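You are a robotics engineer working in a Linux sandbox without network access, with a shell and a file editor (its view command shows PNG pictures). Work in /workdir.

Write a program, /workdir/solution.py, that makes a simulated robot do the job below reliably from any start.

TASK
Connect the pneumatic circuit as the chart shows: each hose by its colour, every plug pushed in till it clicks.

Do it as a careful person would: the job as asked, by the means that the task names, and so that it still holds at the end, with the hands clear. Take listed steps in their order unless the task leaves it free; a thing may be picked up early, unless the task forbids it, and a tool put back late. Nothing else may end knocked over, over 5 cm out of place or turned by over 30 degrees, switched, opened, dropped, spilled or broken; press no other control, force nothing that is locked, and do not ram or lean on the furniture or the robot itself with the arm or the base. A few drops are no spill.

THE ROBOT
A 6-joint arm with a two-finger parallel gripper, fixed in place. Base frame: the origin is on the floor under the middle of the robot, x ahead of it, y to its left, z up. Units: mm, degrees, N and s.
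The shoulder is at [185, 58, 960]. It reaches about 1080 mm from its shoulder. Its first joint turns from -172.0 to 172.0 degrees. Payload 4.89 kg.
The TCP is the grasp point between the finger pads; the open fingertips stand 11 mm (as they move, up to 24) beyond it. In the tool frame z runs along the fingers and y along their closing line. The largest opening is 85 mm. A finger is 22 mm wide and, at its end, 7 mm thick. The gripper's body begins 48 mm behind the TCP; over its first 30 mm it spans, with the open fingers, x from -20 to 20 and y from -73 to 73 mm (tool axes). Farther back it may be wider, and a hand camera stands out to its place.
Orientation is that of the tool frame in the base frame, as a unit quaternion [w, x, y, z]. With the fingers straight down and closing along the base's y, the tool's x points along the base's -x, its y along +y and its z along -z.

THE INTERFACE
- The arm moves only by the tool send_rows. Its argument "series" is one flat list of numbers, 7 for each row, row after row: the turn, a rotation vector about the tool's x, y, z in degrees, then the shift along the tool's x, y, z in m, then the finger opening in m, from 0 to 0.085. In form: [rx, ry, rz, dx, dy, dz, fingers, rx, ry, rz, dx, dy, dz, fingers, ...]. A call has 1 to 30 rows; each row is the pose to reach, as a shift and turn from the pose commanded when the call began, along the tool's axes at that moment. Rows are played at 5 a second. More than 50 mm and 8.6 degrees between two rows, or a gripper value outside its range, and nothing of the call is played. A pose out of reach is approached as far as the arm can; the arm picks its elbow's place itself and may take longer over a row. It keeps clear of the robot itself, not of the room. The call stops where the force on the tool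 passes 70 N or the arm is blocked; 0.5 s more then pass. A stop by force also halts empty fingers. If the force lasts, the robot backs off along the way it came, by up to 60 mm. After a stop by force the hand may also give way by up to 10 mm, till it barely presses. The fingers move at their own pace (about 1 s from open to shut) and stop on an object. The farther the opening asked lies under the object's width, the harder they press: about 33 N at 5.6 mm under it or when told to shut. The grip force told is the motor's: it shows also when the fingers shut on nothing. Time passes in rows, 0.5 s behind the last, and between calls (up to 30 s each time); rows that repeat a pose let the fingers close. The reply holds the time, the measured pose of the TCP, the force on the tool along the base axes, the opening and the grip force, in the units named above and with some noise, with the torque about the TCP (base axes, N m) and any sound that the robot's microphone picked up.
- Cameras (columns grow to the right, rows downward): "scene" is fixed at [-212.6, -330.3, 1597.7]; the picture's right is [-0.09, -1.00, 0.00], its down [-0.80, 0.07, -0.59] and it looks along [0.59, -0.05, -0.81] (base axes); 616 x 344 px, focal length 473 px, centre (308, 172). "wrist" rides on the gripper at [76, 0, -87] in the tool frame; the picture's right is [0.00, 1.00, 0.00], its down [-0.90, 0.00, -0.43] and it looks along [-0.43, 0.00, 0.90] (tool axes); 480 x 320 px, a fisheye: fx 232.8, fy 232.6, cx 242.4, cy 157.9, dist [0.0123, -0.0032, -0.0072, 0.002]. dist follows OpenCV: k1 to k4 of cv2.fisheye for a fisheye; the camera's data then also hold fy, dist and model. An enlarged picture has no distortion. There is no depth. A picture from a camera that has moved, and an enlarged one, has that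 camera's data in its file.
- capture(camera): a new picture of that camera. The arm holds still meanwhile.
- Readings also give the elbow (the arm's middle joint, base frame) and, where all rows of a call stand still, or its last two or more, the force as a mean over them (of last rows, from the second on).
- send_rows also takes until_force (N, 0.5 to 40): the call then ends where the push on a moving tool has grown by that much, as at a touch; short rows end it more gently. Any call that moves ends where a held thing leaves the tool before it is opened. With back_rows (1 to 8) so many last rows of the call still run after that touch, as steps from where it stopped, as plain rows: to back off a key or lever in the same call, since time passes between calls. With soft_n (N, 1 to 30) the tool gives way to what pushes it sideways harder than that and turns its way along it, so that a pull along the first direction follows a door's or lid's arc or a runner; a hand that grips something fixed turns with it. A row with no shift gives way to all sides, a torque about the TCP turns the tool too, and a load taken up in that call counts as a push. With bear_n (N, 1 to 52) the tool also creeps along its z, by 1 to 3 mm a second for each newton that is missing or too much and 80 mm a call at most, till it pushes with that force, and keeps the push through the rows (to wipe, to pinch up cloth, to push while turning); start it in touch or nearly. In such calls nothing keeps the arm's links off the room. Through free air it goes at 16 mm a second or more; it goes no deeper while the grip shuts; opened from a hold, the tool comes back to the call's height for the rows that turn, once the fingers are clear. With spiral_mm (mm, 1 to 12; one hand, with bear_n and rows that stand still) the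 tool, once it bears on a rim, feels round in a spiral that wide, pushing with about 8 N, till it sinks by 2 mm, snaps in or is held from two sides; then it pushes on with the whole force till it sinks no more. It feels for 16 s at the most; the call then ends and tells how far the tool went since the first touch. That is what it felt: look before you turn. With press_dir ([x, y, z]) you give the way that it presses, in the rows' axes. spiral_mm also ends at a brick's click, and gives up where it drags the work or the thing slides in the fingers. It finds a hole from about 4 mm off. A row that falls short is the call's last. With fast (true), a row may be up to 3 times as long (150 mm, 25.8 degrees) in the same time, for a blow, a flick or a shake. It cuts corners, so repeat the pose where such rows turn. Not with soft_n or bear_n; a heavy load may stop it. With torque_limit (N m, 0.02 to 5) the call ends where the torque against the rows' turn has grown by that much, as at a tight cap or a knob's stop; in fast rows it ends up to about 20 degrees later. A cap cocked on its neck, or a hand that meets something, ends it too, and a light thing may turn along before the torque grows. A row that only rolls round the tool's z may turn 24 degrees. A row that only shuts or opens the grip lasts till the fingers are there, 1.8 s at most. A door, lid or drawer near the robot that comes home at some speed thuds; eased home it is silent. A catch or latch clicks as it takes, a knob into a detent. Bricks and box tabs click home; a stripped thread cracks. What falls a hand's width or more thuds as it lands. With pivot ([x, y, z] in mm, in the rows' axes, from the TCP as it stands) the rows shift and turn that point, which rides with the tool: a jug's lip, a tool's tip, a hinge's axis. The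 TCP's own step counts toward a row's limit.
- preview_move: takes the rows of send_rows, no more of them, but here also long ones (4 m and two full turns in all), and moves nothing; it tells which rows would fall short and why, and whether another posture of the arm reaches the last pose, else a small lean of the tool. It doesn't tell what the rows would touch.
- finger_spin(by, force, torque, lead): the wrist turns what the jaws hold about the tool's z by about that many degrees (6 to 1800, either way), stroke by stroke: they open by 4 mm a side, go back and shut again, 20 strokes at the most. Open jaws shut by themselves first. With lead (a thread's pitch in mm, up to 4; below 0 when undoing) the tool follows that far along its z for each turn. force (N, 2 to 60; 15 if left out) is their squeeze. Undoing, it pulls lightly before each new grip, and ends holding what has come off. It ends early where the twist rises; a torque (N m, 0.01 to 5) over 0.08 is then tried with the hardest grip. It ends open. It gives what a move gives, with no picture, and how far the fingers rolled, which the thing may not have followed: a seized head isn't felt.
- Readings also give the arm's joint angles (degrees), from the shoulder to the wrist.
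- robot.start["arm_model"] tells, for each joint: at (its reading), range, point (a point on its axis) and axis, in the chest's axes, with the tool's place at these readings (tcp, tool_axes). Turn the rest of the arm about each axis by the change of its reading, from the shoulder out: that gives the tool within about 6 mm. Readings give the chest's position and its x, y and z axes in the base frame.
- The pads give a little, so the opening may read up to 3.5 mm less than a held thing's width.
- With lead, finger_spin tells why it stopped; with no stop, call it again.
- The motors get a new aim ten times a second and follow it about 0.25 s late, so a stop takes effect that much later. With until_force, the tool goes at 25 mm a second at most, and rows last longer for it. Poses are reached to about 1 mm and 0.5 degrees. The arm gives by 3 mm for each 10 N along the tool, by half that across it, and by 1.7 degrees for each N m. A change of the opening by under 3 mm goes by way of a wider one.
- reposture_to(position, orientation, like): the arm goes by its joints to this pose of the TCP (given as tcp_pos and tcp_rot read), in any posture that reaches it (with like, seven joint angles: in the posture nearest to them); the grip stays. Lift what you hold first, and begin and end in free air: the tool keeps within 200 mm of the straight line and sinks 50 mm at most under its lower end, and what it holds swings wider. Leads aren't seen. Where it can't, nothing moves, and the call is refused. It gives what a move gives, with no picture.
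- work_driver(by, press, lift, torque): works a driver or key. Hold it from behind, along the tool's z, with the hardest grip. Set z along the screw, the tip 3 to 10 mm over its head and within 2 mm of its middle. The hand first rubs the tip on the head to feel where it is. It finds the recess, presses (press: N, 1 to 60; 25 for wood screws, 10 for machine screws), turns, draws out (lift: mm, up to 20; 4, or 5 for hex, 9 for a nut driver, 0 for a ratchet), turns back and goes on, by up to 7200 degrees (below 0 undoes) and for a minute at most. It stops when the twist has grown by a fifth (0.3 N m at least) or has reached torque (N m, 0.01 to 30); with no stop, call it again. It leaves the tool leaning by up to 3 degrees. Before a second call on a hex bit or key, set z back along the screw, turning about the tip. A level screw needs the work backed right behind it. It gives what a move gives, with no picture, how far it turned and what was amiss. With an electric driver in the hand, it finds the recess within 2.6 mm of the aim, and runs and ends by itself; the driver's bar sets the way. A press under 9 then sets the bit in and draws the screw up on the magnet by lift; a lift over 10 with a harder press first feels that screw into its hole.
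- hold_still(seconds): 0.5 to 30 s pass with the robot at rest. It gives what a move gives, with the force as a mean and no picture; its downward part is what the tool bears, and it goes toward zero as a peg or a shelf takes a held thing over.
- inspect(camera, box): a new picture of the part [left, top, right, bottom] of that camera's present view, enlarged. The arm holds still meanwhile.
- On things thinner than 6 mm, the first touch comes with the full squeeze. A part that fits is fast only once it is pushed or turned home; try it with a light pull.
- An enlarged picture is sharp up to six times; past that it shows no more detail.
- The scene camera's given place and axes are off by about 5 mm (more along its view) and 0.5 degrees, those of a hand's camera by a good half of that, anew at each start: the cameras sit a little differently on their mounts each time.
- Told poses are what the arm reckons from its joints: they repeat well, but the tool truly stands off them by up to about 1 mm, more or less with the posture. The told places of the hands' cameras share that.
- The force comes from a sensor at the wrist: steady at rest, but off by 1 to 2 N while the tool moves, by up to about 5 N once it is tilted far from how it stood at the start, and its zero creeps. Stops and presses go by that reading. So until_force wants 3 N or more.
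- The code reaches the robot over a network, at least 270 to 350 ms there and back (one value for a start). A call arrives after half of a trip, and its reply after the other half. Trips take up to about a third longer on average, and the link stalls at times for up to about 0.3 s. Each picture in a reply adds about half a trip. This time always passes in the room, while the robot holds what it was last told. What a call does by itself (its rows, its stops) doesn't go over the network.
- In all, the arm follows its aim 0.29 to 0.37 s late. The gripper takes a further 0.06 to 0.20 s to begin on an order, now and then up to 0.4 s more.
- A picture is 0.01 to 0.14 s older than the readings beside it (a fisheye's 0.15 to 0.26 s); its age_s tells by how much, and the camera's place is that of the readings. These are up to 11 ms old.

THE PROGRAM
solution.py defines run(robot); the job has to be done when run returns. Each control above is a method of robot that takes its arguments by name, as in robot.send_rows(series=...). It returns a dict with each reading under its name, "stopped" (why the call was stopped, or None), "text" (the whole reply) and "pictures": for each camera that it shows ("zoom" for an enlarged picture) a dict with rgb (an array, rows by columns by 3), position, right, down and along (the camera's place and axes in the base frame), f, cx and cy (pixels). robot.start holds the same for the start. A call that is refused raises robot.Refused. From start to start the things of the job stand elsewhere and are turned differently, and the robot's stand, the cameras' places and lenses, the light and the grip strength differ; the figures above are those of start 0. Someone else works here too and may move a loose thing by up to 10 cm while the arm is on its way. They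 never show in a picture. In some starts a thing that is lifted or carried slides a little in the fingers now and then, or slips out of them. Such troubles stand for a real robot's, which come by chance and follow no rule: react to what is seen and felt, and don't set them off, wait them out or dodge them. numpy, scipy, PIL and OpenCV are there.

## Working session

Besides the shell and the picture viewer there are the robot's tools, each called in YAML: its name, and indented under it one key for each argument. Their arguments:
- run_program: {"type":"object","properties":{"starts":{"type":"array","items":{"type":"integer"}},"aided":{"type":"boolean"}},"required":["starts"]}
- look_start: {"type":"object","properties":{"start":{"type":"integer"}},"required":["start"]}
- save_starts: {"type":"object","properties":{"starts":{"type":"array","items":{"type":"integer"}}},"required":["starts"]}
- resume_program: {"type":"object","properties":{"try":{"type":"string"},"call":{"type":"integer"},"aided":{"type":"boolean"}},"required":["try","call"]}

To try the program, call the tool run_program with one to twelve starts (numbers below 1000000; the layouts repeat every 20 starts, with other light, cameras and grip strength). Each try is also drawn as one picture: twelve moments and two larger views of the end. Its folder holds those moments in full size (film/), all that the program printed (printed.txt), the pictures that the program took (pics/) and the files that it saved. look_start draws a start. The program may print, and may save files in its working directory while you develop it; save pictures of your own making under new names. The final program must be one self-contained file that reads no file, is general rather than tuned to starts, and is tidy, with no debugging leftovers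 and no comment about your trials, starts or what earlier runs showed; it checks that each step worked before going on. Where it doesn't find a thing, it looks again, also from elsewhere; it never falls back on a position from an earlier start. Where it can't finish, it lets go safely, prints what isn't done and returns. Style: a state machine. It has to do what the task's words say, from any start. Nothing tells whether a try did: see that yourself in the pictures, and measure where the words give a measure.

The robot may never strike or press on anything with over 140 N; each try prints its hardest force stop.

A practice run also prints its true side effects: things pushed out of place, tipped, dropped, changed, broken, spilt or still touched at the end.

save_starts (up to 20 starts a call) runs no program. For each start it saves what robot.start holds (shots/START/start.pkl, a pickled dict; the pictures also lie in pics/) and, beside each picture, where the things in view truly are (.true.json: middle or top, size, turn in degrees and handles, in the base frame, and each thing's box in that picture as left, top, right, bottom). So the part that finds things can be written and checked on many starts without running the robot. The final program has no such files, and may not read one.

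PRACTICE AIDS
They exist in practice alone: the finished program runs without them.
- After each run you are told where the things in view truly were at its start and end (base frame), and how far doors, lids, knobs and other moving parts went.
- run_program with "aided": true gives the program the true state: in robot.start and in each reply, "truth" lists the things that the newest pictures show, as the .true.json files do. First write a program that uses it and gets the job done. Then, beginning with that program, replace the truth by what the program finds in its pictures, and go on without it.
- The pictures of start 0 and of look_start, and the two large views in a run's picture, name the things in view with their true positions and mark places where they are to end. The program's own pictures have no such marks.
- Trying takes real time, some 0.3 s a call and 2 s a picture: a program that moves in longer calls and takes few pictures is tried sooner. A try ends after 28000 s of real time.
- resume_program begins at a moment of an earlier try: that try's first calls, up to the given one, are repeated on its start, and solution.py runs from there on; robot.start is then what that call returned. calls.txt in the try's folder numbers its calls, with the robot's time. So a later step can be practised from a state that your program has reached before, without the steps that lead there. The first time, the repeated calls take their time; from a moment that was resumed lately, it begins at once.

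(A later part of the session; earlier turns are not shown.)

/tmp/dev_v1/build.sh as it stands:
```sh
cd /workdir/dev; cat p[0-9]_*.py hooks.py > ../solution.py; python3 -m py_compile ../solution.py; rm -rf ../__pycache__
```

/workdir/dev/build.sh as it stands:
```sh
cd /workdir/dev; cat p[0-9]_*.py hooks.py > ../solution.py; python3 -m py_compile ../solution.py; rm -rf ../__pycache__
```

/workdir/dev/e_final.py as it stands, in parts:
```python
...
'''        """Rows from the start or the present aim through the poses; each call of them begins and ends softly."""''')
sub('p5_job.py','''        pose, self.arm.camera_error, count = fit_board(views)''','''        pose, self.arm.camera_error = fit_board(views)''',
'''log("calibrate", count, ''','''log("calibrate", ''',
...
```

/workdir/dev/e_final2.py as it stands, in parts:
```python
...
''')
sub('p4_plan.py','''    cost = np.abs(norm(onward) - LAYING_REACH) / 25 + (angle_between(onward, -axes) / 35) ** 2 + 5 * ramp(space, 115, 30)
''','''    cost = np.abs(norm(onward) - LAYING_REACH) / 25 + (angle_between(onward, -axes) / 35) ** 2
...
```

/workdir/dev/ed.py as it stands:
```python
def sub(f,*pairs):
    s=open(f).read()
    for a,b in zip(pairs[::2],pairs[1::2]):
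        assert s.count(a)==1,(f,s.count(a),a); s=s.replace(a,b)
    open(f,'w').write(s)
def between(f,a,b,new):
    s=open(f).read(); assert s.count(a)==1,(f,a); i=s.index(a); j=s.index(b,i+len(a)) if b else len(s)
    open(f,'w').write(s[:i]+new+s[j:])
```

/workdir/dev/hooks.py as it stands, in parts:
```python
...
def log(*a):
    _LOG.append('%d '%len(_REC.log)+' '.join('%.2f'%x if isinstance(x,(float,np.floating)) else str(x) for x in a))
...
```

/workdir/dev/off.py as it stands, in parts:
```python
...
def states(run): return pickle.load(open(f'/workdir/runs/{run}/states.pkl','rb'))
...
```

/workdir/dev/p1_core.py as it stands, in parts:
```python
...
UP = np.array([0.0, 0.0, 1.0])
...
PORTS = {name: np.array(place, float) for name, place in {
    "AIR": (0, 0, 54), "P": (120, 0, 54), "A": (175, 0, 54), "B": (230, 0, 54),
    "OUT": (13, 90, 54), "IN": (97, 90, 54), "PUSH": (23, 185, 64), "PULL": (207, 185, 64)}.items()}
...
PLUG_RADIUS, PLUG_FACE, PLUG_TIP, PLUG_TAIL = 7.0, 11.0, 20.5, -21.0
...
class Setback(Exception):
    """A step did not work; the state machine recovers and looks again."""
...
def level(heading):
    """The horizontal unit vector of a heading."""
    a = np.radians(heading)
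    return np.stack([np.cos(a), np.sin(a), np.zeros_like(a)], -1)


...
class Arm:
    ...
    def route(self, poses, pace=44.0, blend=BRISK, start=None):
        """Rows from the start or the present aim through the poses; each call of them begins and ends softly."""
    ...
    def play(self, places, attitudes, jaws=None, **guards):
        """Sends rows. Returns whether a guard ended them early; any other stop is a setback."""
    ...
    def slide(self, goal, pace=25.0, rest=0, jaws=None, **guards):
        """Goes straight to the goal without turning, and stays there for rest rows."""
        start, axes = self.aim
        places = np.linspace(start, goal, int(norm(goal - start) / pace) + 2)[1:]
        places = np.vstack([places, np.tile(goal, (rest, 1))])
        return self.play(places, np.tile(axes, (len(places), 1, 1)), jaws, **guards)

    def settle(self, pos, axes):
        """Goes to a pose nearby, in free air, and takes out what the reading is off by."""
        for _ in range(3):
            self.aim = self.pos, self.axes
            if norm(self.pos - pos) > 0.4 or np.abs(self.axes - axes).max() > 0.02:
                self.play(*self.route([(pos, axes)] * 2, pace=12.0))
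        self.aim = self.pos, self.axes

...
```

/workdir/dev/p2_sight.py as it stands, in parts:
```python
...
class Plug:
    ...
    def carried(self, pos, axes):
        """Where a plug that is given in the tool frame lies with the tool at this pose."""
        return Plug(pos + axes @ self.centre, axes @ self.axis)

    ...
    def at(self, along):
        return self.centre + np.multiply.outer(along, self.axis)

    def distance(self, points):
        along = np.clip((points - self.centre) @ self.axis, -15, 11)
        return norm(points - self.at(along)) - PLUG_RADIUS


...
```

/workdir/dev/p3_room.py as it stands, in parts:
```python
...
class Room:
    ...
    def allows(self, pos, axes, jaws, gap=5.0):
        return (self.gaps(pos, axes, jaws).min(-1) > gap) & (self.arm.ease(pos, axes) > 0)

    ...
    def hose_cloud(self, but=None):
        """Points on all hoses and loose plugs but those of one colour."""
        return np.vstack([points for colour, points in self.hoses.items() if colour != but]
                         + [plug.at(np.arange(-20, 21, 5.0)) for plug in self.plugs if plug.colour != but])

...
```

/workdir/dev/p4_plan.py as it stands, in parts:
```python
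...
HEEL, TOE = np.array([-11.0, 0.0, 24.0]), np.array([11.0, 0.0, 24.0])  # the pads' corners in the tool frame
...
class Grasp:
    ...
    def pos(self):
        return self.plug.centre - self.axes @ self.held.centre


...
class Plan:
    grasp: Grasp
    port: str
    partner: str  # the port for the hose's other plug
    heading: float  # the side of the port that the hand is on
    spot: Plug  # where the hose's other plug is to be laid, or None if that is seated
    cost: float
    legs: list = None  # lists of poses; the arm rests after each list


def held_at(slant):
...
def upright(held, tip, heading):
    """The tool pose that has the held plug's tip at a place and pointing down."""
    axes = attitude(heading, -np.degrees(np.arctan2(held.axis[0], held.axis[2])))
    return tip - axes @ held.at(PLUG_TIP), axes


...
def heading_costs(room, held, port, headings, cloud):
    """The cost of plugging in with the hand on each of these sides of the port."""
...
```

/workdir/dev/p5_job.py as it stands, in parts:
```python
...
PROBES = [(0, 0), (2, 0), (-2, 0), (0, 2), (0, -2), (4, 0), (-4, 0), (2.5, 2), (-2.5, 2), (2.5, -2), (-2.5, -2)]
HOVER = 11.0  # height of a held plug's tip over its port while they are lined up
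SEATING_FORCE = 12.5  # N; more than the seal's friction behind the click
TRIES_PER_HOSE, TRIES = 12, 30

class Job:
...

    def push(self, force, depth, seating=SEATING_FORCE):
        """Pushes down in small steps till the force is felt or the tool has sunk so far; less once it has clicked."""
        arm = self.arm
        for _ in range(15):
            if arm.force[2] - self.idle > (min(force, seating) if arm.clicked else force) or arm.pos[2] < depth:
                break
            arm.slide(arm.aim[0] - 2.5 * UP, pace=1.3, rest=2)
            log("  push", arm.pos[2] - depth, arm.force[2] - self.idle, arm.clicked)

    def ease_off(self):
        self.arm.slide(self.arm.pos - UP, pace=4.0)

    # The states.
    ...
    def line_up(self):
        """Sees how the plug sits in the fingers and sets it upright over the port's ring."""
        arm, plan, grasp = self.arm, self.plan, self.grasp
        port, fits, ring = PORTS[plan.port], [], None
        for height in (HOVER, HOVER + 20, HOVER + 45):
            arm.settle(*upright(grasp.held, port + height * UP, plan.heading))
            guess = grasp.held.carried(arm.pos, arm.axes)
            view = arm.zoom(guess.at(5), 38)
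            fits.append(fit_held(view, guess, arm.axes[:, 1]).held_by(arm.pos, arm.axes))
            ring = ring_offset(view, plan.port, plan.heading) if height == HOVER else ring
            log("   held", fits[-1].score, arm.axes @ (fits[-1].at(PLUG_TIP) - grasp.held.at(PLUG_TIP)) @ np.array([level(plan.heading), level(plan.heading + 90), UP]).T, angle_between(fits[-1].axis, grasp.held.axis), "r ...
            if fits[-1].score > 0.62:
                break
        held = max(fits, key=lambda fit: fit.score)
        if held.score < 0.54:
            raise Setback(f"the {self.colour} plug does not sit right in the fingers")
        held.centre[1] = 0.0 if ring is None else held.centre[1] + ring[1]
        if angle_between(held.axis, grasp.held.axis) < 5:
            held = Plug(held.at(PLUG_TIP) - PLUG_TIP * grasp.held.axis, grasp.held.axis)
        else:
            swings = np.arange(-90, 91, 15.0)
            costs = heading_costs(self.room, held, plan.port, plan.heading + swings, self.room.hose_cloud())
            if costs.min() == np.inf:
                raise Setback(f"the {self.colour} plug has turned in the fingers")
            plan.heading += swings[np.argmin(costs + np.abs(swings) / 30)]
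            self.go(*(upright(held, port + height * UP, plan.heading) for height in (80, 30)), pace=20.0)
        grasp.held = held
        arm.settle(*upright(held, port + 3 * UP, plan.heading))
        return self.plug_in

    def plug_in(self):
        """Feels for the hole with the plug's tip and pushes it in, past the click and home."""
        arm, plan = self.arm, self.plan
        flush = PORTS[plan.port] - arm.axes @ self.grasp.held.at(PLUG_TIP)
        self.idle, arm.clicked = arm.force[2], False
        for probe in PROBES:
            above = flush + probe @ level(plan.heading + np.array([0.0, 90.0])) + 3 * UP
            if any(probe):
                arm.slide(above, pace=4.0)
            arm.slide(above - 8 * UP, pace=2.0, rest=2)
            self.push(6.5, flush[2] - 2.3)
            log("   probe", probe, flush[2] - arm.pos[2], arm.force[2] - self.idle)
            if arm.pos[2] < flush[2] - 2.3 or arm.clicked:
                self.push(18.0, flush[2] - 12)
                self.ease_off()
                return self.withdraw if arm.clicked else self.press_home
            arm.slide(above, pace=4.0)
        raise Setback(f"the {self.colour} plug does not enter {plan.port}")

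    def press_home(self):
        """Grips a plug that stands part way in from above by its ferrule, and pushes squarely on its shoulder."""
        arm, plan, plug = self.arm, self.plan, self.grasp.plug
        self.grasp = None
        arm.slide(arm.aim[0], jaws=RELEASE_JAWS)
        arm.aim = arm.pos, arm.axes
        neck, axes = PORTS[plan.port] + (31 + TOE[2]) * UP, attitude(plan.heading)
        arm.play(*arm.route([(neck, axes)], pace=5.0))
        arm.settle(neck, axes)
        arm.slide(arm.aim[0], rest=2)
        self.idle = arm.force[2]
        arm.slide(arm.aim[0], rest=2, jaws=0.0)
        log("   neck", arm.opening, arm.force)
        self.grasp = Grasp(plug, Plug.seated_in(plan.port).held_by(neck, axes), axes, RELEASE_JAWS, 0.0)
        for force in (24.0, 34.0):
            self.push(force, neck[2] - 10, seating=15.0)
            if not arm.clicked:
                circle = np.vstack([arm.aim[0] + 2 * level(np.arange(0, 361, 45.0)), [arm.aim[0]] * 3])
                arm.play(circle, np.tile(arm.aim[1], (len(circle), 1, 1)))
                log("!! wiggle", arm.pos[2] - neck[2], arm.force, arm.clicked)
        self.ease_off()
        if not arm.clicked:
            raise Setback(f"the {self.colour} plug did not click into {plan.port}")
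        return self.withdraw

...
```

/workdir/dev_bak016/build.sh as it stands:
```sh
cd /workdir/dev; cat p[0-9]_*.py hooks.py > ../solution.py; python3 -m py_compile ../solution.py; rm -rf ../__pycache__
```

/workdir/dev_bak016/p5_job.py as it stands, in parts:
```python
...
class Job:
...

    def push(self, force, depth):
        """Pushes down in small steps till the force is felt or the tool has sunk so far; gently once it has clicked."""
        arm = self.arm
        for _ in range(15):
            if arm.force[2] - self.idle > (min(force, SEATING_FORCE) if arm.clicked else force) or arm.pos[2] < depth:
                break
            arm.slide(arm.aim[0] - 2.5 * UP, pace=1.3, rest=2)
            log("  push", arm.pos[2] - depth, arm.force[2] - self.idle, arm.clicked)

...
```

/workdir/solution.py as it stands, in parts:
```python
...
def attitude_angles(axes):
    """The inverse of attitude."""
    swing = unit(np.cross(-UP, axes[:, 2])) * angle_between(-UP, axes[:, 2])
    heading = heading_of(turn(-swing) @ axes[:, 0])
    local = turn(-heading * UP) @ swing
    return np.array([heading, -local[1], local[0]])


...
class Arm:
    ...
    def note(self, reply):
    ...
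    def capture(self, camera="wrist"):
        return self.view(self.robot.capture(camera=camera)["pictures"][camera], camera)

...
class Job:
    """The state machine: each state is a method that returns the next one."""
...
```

View /workdir/dev/v.png

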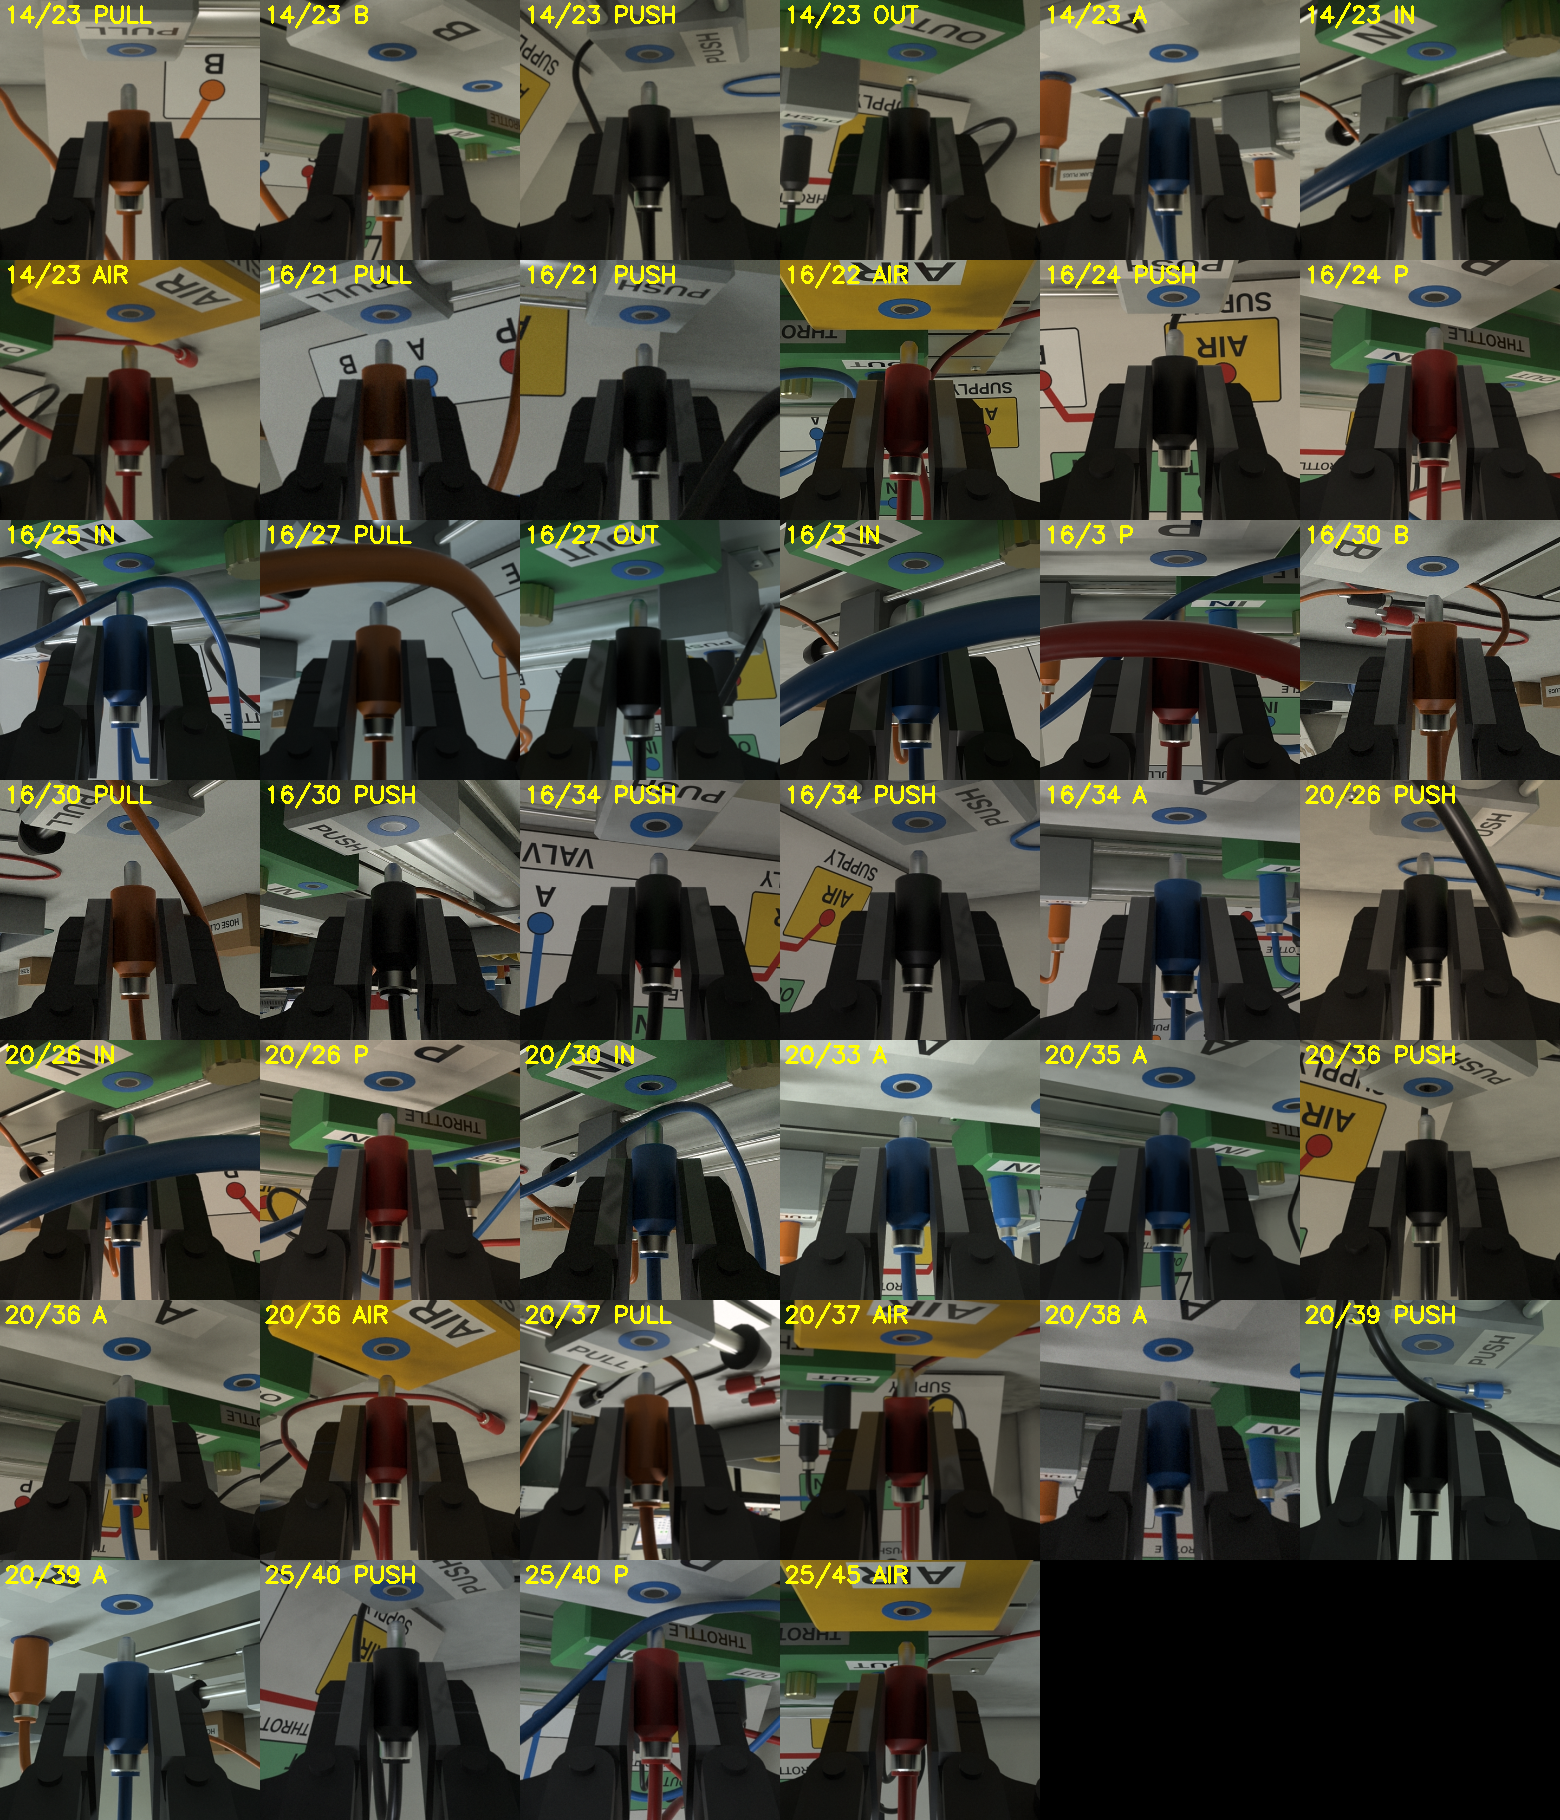

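```bash
cd /workdir/dev; cat resume.py; cp p5_job.py p5_job.v1.bak; cat > e_sweep.py <<'EOF'
from ed import *
sub('p4_plan.py','''    legs: list = None  # lists of poses; the arm rests after each list
''','''    legs: list = None  # lists of poses; the arm rests after each list
    sweeps: int = 0  # how many ways of sweeping the port clear are used up
''')
sub('p5_job.py','''HOVER = 11.0''','''SWEEPS = [(0, 0), (60, 0), (-60, 0), (0, 45), (0, -45), (180, 0), (0, 90), (0, -90)]  # side to come from, and swing
HOVER = 11.0''',
'''    def push(self, force, depth, seating=SEATING_FORCE):''','''    def push(self, force, depth):''',
'''(min(force, seating) if arm.clicked else force)''','''(min(force, SEATING_FORCE) if arm.clicked else force)''',
'''    def ease_off(self):
        self.arm.slide(self.arm.pos - UP, pace=4.0)
''','''    def is_home(self):
        """Whether the plug that is being pushed has clicked and stays put under a light pull."""
        arm = self.arm
        if not arm.clicked:
            return False
        limit = arm.pos[2] + 0.8
        for _ in range(10):
            load = arm.force[2] - self.idle
            if load < -TUG_FORCE or arm.pos[2] > limit:
                break
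            arm.slide(arm.aim[0] + (0.5 + 0.27 * max(load, 0)) * UP, pace=2.0, rest=2)
        home = arm.pos[2] <= limit
        log("   tug" if home else "!! tug", arm.pos[2] - limit + 0.8, arm.force[2] - self.idle)
        arm.slide(np.r_[arm.aim[0][:2], arm.pos[2] - 1.5], pace=4.0)
        return home
''',
'''TRIES_PER_HOSE, TRIES''','''TUG_FORCE = 4.5  # N; half of what draws a plug out that is home
TRIES_PER_HOSE, TRIES''',
'''        arm.settle(*upright(held, port + 3 * UP, plan.heading))
        return self.plug_in
''','''        return self.sweep if plan.sweeps else self.plug_in

    def sweep(self):
        """Brings the plug in low from one side, so that its body pushes away a hose that runs across the port."""
        arm, plan, held = self.arm, self.plan, self.grasp.held
        low, high = PORTS[plan.port] + 4 * UP, PORTS[plan.port] + 50 * UP
        for side, swing in SWEEPS[plan.sweeps - 1:]:
            heading = plan.heading + swing
            aside = 35 * level(heading + side)
            poses = [upright(held, tip, heading) for tip in (high + aside, low + aside, low - aside / 3, low)]
            rows = arm.route([upright(held, high, plan.heading), *poses], pace=8.0)
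            if (self.room.allows(*rows, 14.0, 3.0).all()
                    and self.room.distance(held.carried(*rows).centre).min() > PLUG_RADIUS + 4
                    and heading_costs(self.room, held, plan.port, np.array([heading]), self.room.hose_cloud()) < np.inf):
                log("!! sweep", side, swing)
                arm.play(*rows)
                plan.heading = heading
                return self.plug_in
            plan.sweeps += 1
        raise Setback(f"the {self.colour} plug does not go home in {plan.port}")
''',
'''        flush = PORTS[plan.port] - arm.axes @ self.grasp.held.at(PLUG_TIP)
''','''        arm.settle(*upright(self.grasp.held, PORTS[plan.port] + 3 * UP, plan.heading))
        flush = PORTS[plan.port] - arm.axes @ self.grasp.held.at(PLUG_TIP)
''',
'''                self.push(18.0, flush[2] - 12)
                self.ease_off()
                return self.withdraw if arm.clicked else self.press_home
            arm.slide(above, pace=4.0)
''','''                self.push(16.0, flush[2] - 12)
                toe = (arm.pos + arm.axes @ TOE - PORTS[plan.port])[2]
                log("   toe", toe)
                if self.is_home():
                    return self.withdraw
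                if toe < 0.5:
                    return self.press_home
                plan.sweeps += 1
                arm.slide(above, pace=2.0)
                return self.line_up
            arm.slide(above, pace=4.0)
''')
between('p5_job.py','''        for force in (24.0, 34.0):''','''            raise Setback(f"the {self.colour} plug did not click''','''        self.push(18.0, neck[2] - 10)
        if not self.is_home():
''')
EOF
cat ed.py; python3 e_sweep.py; sed -n '/def press_home/,/def withdraw/p' p5_job.py
```

```text
import sys,pickle,base64,os,numpy as np
run,i=sys.argv[1],int(sys.argv[2])
S=pickle.load(open(f'../runs/{run}/states.pkl','rb')); st,lg=pickle.load(open(f'../runs/{run}/log.pkl','rb'))
s=[s for s in S if s['i']<=i][-1]; s=[t for t in S if t['i']==s['i']][0]
if len(sys.argv)>3 and sys.argv[3]!='-': s['state']=sys.argv[3]
for p in st['pictures'].values(): p['rgb']=np.empty((*p['rgb'].shape[:2],0))
reply=[d for n,kw,d in lg[:s['i']] if 'tcp_pos' in d][-1]; reply.pop('pictures',None)
os.system('sh build.sh'); open('../solution.py','a').write('_RESUME=%r\n'%base64.b64encode(pickle.dumps((s,st,reply))))
print('resume',run,'call',s['i'],s['state'])
if len(sys.argv)>4: open('../solution.py','a').write('_MAX=%s\n'%sys.argv[4])
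def sub(f,*pairs):
    s=open(f).read()
    for a,b in zip(pairs[::2],pairs[1::2]):
        assert s.count(a)==1,(f,s.count(a),a); s=s.replace(a,b)
    open(f,'w').write(s)
def between(f,a,b,new):
    s=open(f).read(); assert s.count(a)==1,(f,a); i=s.index(a); j=s.index(b,i+len(a)) if b else len(s)
    open(f,'w').write(s[:i]+new+s[j:])
    def press_home(self):
        """Grips a plug that stands part way in from above by its ferrule, and pushes squarely on its shoulder."""
        arm, plan, plug = self.arm, self.plan, self.grasp.plug
        self.grasp = None
        arm.slide(arm.aim[0], jaws=RELEASE_JAWS)
        arm.aim = arm.pos, arm.axes
        neck, axes = PORTS[plan.port] + (31 + TOE[2]) * UP, attitude(plan.heading)
        arm.play(*arm.route([(neck, axes)], pace=5.0))
        arm.settle(neck, axes)
        arm.slide(arm.aim[0], rest=2)
        self.idle = arm.force[2]
        arm.slide(arm.aim[0], rest=2, jaws=0.0)
        log("   neck", arm.opening, arm.force)
        self.grasp = Grasp(plug, Plug.seated_in(plan.port).held_by(neck, axes), axes, RELEASE_JAWS, 0.0)
        self.push(18.0, neck[2] - 10)
        if not self.is_home():
            raise Setback(f"the {self.colour} plug did not click into {plan.port}")
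        return self.withdraw

    def withdraw(self):
```

```bash
cd /workdir/dev; python3 resume.py 025_start40 290
```

```text
resume 025_start40 call 290 line_up
```

resume_program:
  try: "025_start40"
  call: 290
  aided: true

```text
start 40: the program ran to its end; ended at 698 s after 36 calls; force stops 0; side effects: none; picture: runs/032_start40/film.png
truly, at the start (base frame, mm): red hose middle [262.0, -723.0, 743.0]; red hose plug middle [202.0, -634.0, 747.0], turned -132.0 degrees; red hose plug middle [167.0, -673.0, 747.0], turned -132.0 degrees; blue hose middle [695.0, -125.0, 743.0]; blue hose plug middle [641.0, -32.0, 747.0], turned -136.0 degrees; blue hose plug middle [603.0, -68.0, 747.0], turned -136.0 degrees; black hose middle [259.0, -554.0, 743.0]; black hose plug middle [175.0, -482.0, 747.0], turned -106.0 degrees; black hose plug middle [160.0, -532.0, 747.0], turned -106.0 degrees; orange hose middle [661.0, -318.0, 743.0]; orange hose plug middle [625.0, -221.0, 747.0], turned -154.0 degrees; orange hose plug middle [578.0, -244.0, 747.0], turned -154.0 degrees; yellow cloth middle [-6.0, -762.0, 757.0], its own corners [[118.0, -745.0, 745.0], [-1.0, -626.0, 745.0], [-127.0, -763.0, 745.0], [10.0, -881.0, 745.0]], 45% lying open
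truly, at the end (base frame, mm): red hose middle [469.0, -343.0, 838.0]; red hose plug middle [386.0, -351.0, 805.0], turned -132.0 degrees; red hose plug middle [471.0, -266.0, 805.0], turned -108.0 degrees; blue hose middle [432.0, -346.0, 823.0]; blue hose plug middle [466.0, -398.0, 805.0], turned 41.0 degrees; blue hose plug middle [347.0, -390.0, 805.0], turned 166.0 degrees; black hose middle [612.0, -373.0, 821.0]; black hose plug middle [525.0, -339.0, 805.0], turned -149.0 degrees; black hose plug middle [586.0, -413.0, 816.0], turned -78.0 degrees; orange hose middle [390.0, -512.0, 810.0]; orange hose plug middle [308.0, -429.0, 805.0], turned 167.0 degrees; orange hose plug middle [456.0, -543.0, 815.0], turned 149.0 degrees
All eight plugs have clicked in.
```

```bash
cd /workdir; cat $(ls -d runs/0* | tail -1)/log.txt | cut -c1-140
```

```text
3    held 0.67 [-1.2  0.2  0.1] 2.00 ring [-1.   0.2]
7    probe (0, 0) 3.05 5.69
8   push 7.75 9.26 False
9   push 6.55 12.30 False
10   push 5.45 16.70 False
10    toe 5.98
13    held 0.65 [ 0.1  0.3 -0.4] 0.00 ring [-1.   0.2]
13 !! sweep 0 0
18    probe (0, 0) 3.64 5.94
19   push 7.36 9.68 False
20   push 4.56 9.68 False
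21   push 2.36 10.40 True
22   push 2.26 16.08 True
22    toe 3.33
26    tug 0.40 -6.25
```

```bash
cd /workdir/dev; python3 - <<'EOF'
import pickle,base64,os,numpy as np
S=pickle.load(open('../runs/025_start45/states.pkl','rb')); st,lg=pickle.load(open('../runs/025_start45/log.pkl','rb'))
s=[s for s in S if s['i']==150][0]; print(s['state'])
for p in st['pictures'].values(): p['rgb']=np.empty((*p['rgb'].shape[:2],0))
reply=lg[149][2]; reply.pop('pictures',None)
os.system('sh build.sh'); open('../solution.py','a').write('_RESUME=%r\n_MAX=16\n'%base64.b64encode(pickle.dumps((s,st,reply))))
open('../solution.py','a').write('''
_lu=Job.line_up
def line_up(self):
    a=self.arm
    if not _REC.log:
        old=a.pos; a.note(a.robot.capture(camera="wrist")); a.aim=a.pos,a.axes; log(old,a.pos,attitude_angles(a.axes))
    return _lu(self)
Job.line_up=line_up
Job.choose=lambda s: None
''')
EOF
```

```text
line_up
```

resume_program:
  try: "021_start45"
  call: 146
  aided: true

```text
start 45: the program ran to its end; ended at 309 s after 1 calls; force stops 0; side effects: pn black hose a is still touched; picture: runs/033_start45/film.png
truly, at the start (base frame, mm): red hose middle [369.0, -591.0, 743.0]; red hose plug middle [305.0, -505.0, 747.0], turned -129.0 degrees; red hose plug middle [272.0, -546.0, 747.0], turned -129.0 degrees; blue hose middle [821.0, -160.0, 743.0]; blue hose plug middle [748.0, -81.0, 747.0], turned -123.0 degrees; blue hose plug middle [719.0, -125.0, 747.0], turned -123.0 degrees; black hose middle [394.0, -468.0, 743.0]; black hose plug middle [314.0, -390.0, 747.0], turned -106.0 degrees; black hose plug middle [300.0, -440.0, 747.0], turned -106.0 degrees; orange hose middle [675.0, -101.0, 743.0]; orange hose plug middle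 [623.0, -12.0, 747.0], turned -145.0 degrees; orange hose plug middle [580.0, -42.0, 747.0], turned -145.0 degrees
truly, at the end (base frame, mm): red hose middle [369.0, -591.0, 743.0]; red hose plug middle [305.0, -505.0, 747.0], turned -129.0 degrees; red hose plug middle [272.0, -546.0, 747.0], turned -129.0 degrees; blue hose middle [735.0, -165.0, 743.0]; blue hose plug middle [741.0, -56.0, 747.0], turned -158.0 degrees; black hose middle [703.0, -303.0, 847.0]; black hose plug middle [692.0, -306.0, 867.0], turned -65.0 degrees; black hose plug middle [631.0, -233.0, 805.0], turned -92.0 degrees; orange hose middle [497.0, -407.0, 810.0]; orange hose plug middle [414.0, -323.0, 805.0], turned -179.0 degrees; orange hose plug middle [562.0, -437.0, 815.0], turned 131.0 degrees; circuit chart middle [710.0, -551.0, 873.0], turned -133.0 degrees
CRASH
```

```bash
cd /workdir; cat $(ls -d runs/0* | tail -1)/log.txt | cut -c1-140; cd dev; python3 resume.py 016_start25 221; echo 'Job.choose=lambda s: None' >> ../solution.py
```

```text
1 !! CRASH Traceback (most recent call last):
  File "solution.py", line 1704, in run
    try: _run(r)
         ~~~~^^^
  File "solution.py", line 1645, in run
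    state = state()
  File "solution.py", line 1718, in line_up
    old=a.pos; a.note(a.robot.capture(camera="wrist")); a.aim=a.pos,a.axes; log(old,a.pos,attitude_angles(a.axes))
               ~~~~~~^^^^^^^^^^^^^^^^^^^^^^^^^^^^^^^^^
  File "solution.py", line 189, in note
    w, x, y, z = reply["tcp_rot"]
                 ~~~~~^^^^^^^^^^^
KeyError: 'tcp_rot'

resume 016_start25 call 218 line_up
```

resume_program:
  try: "016_start25"
  call: 218
  aided: true

```text
start 25: the program ran to its end; ended at 500 s after 29 calls; force stops 0; side effects: none; picture: runs/034_start25/film.png
truly, at the start (base frame, mm): red hose middle [370.0, -591.0, 743.0]; red hose plug middle [305.0, -505.0, 747.0], turned -129.0 degrees; red hose plug middle [272.0, -546.0, 747.0], turned -129.0 degrees; blue hose middle [821.0, -160.0, 743.0]; blue hose plug middle [748.0, -81.0, 747.0], turned -123.0 degrees; blue hose plug middle [719.0, -125.0, 747.0], turned -123.0 degrees; black hose middle [394.0, -468.0, 743.0]; black hose plug middle [314.0, -390.0, 747.0], turned -106.0 degrees; black hose plug middle [300.0, -440.0, 747.0], turned -106.0 degrees; orange hose middle [675.0, -100.0, 743.0]; orange hose plug middle [623.0, -12.0, 747.0], turned -145.0 degrees; orange hose plug middle [580.0, -42.0, 747.0], turned -145.0 degrees
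truly, at the end (base frame, mm): red hose middle [370.0, -591.0, 743.0]; red hose plug middle [305.0, -505.0, 747.0], turned -129.0 degrees; red hose plug middle [272.0, -546.0, 747.0], turned -129.0 degrees; blue hose middle [557.0, -306.0, 829.0]; blue hose plug middle [453.0, -284.0, 805.0], turned 175.0 degrees; blue hose plug middle [572.0, -292.0, 805.0], turned -130.0 degrees; black hose middle [659.0, -325.0, 832.0]; black hose plug middle [691.0, -307.0, 815.0], turned -115.0 degrees; black hose plug middle [631.0, -233.0, 805.0], turned -94.0 degrees; orange hose middle [521.0, -369.0, 816.0]; orange hose plug middle [414.0, -322.0, 805.0], turned -178.0 degrees; orange hose plug middle [562.0, -436.0, 816.0], turned -157.0 degrees; circuit chart middle [710.0, -551.0, 873.0], turned -133.0 degrees
Not done: no plug is in AIR, P.
```

```bash
cd /workdir; cat $(ls -d runs/0* | tail -1)/log.txt | cut -c1-140; cd dev; cat > r45.py <<'EOF'
import pickle,base64,os,numpy as np
S=pickle.load(open('../runs/025_start45/states.pkl','rb')); st,lg=pickle.load(open('../runs/025_start45/log.pkl','rb'))
s=[s for s in S if s['i']==150][0]; print(s['state'])
for p in st['pictures'].values(): p['rgb']=np.empty((*p['rgb'].shape[:2],0))
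reply=lg[149][2]; reply.pop('pictures',None)
os.system('sh build.sh'); open('../solution.py','a').write('_RESUME=%r\n'%base64.b64encode(pickle.dumps((s,st,reply))))
open('../solution.py','a').write('''
_lu=Job.line_up
def line_up(self):
    a=self.arm
    if not _REC.log:
        old=a.pos; a.note(_REC._r.start); a.aim=a.pos,a.axes; log(old,a.pos,attitude_angles(a.axes))
    return _lu(self)
Job.line_up=line_up
Job.choose=lambda s: None
''')
EOF
python3 r45.py
```

```text
4    held 0.69 [ 0.6  0.3 -0.7] 0.00 ring [ 0.  -0.2]
8    probe (0, 0) 2.86 4.78
9   push 7.94 7.04 False
10   push 6.74 10.31 False
11   push 5.04 12.87 False
12   push 1.84 12.16 True
13   push 1.44 16.24 True
13    toe 2.83
18    tug 0.40 -6.29
29 chart [187.9 272.9   0.    2.4] True
line_up
```

resume_program:
  try: "021_start45"
  call: 146
  aided: true

```text
start 45: the program ran to its end; ended at 386 s after 41 calls; force stops 0; side effects: none; picture: runs/035_start45/film.png
truly, at the start (base frame, mm): red hose middle [369.0, -591.0, 743.0]; red hose plug middle [305.0, -505.0, 747.0], turned -129.0 degrees; red hose plug middle [272.0, -546.0, 747.0], turned -129.0 degrees; blue hose middle [821.0, -160.0, 743.0]; blue hose plug middle [748.0, -81.0, 747.0], turned -123.0 degrees; blue hose plug middle [719.0, -125.0, 747.0], turned -123.0 degrees; black hose middle [394.0, -468.0, 743.0]; black hose plug middle [314.0, -390.0, 747.0], turned -106.0 degrees; black hose plug middle [300.0, -440.0, 747.0], turned -106.0 degrees; orange hose middle [675.0, -101.0, 743.0]; orange hose plug middle [623.0, -12.0, 747.0], turned -145.0 degrees; orange hose plug middle [580.0, -42.0, 747.0], turned -145.0 degrees
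truly, at the end (base frame, mm): red hose middle [369.0, -591.0, 743.0]; red hose plug middle [305.0, -505.0, 747.0], turned -129.0 degrees; red hose plug middle [272.0, -546.0, 747.0], turned -129.0 degrees; blue hose middle [735.0, -165.0, 743.0]; blue hose plug middle [741.0, -56.0, 747.0], turned -158.0 degrees; blue hose plug middle [634.0, -92.0, 747.0], turned -137.0 degrees; black hose middle [707.0, -301.0, 830.0]; black hose plug middle [692.0, -307.0, 815.0], turned -66.0 degrees; black hose plug middle [631.0, -233.0, 805.0], turned -92.0 degrees; orange hose middle [497.0, -407.0, 810.0]; orange hose plug middle [414.0, -323.0, 805.0], turned -179.0 degrees; orange hose plug middle [562.0, -437.0, 815.0], turned 131.0 degrees; circuit chart middle [710.0, -551.0, 873.0], turned -133.0 degrees
Not done: no plug is in AIR, P, A, IN.
```

```bash
cd /workdir; cat $(ls -d runs/0* | tail -1)/log.txt | cut -c1-140
```

```text
0 [ 40.8 189.7 141.6] [ 40.1 189.7 143.3] [ 15.1 -44.7  -0. ]
4    held 0.71 [ 0.1 -0.5 -0.8] 0.00 ring [1.  0.2]
8    probe (0, 0) 3.47 4.70
9   push 7.13 7.48 False
10   push 6.03 10.46 False
11   push 4.93 12.80 False
12   push 3.63 15.24 False
13   push 3.43 21.55 False
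13    toe 4.85
17    held 0.68 [-0.8  0.2  0.3] 2.00 ring [1.5 0.2]
17 !! sweep 0 0
22    probe (0, 0) 3.05 4.36
23   push 7.45 7.81 False
24   push 6.05 11.35 False
25   push 3.55 9.99 False
26   push 2.15 13.56 True
26    toe 3.20
30    tug 0.30 -5.56
41 chart [187.9 273.    0.    2.5] True
```

```bash
cd /workdir/dev; sh build.sh
```

```text
(no output)
```

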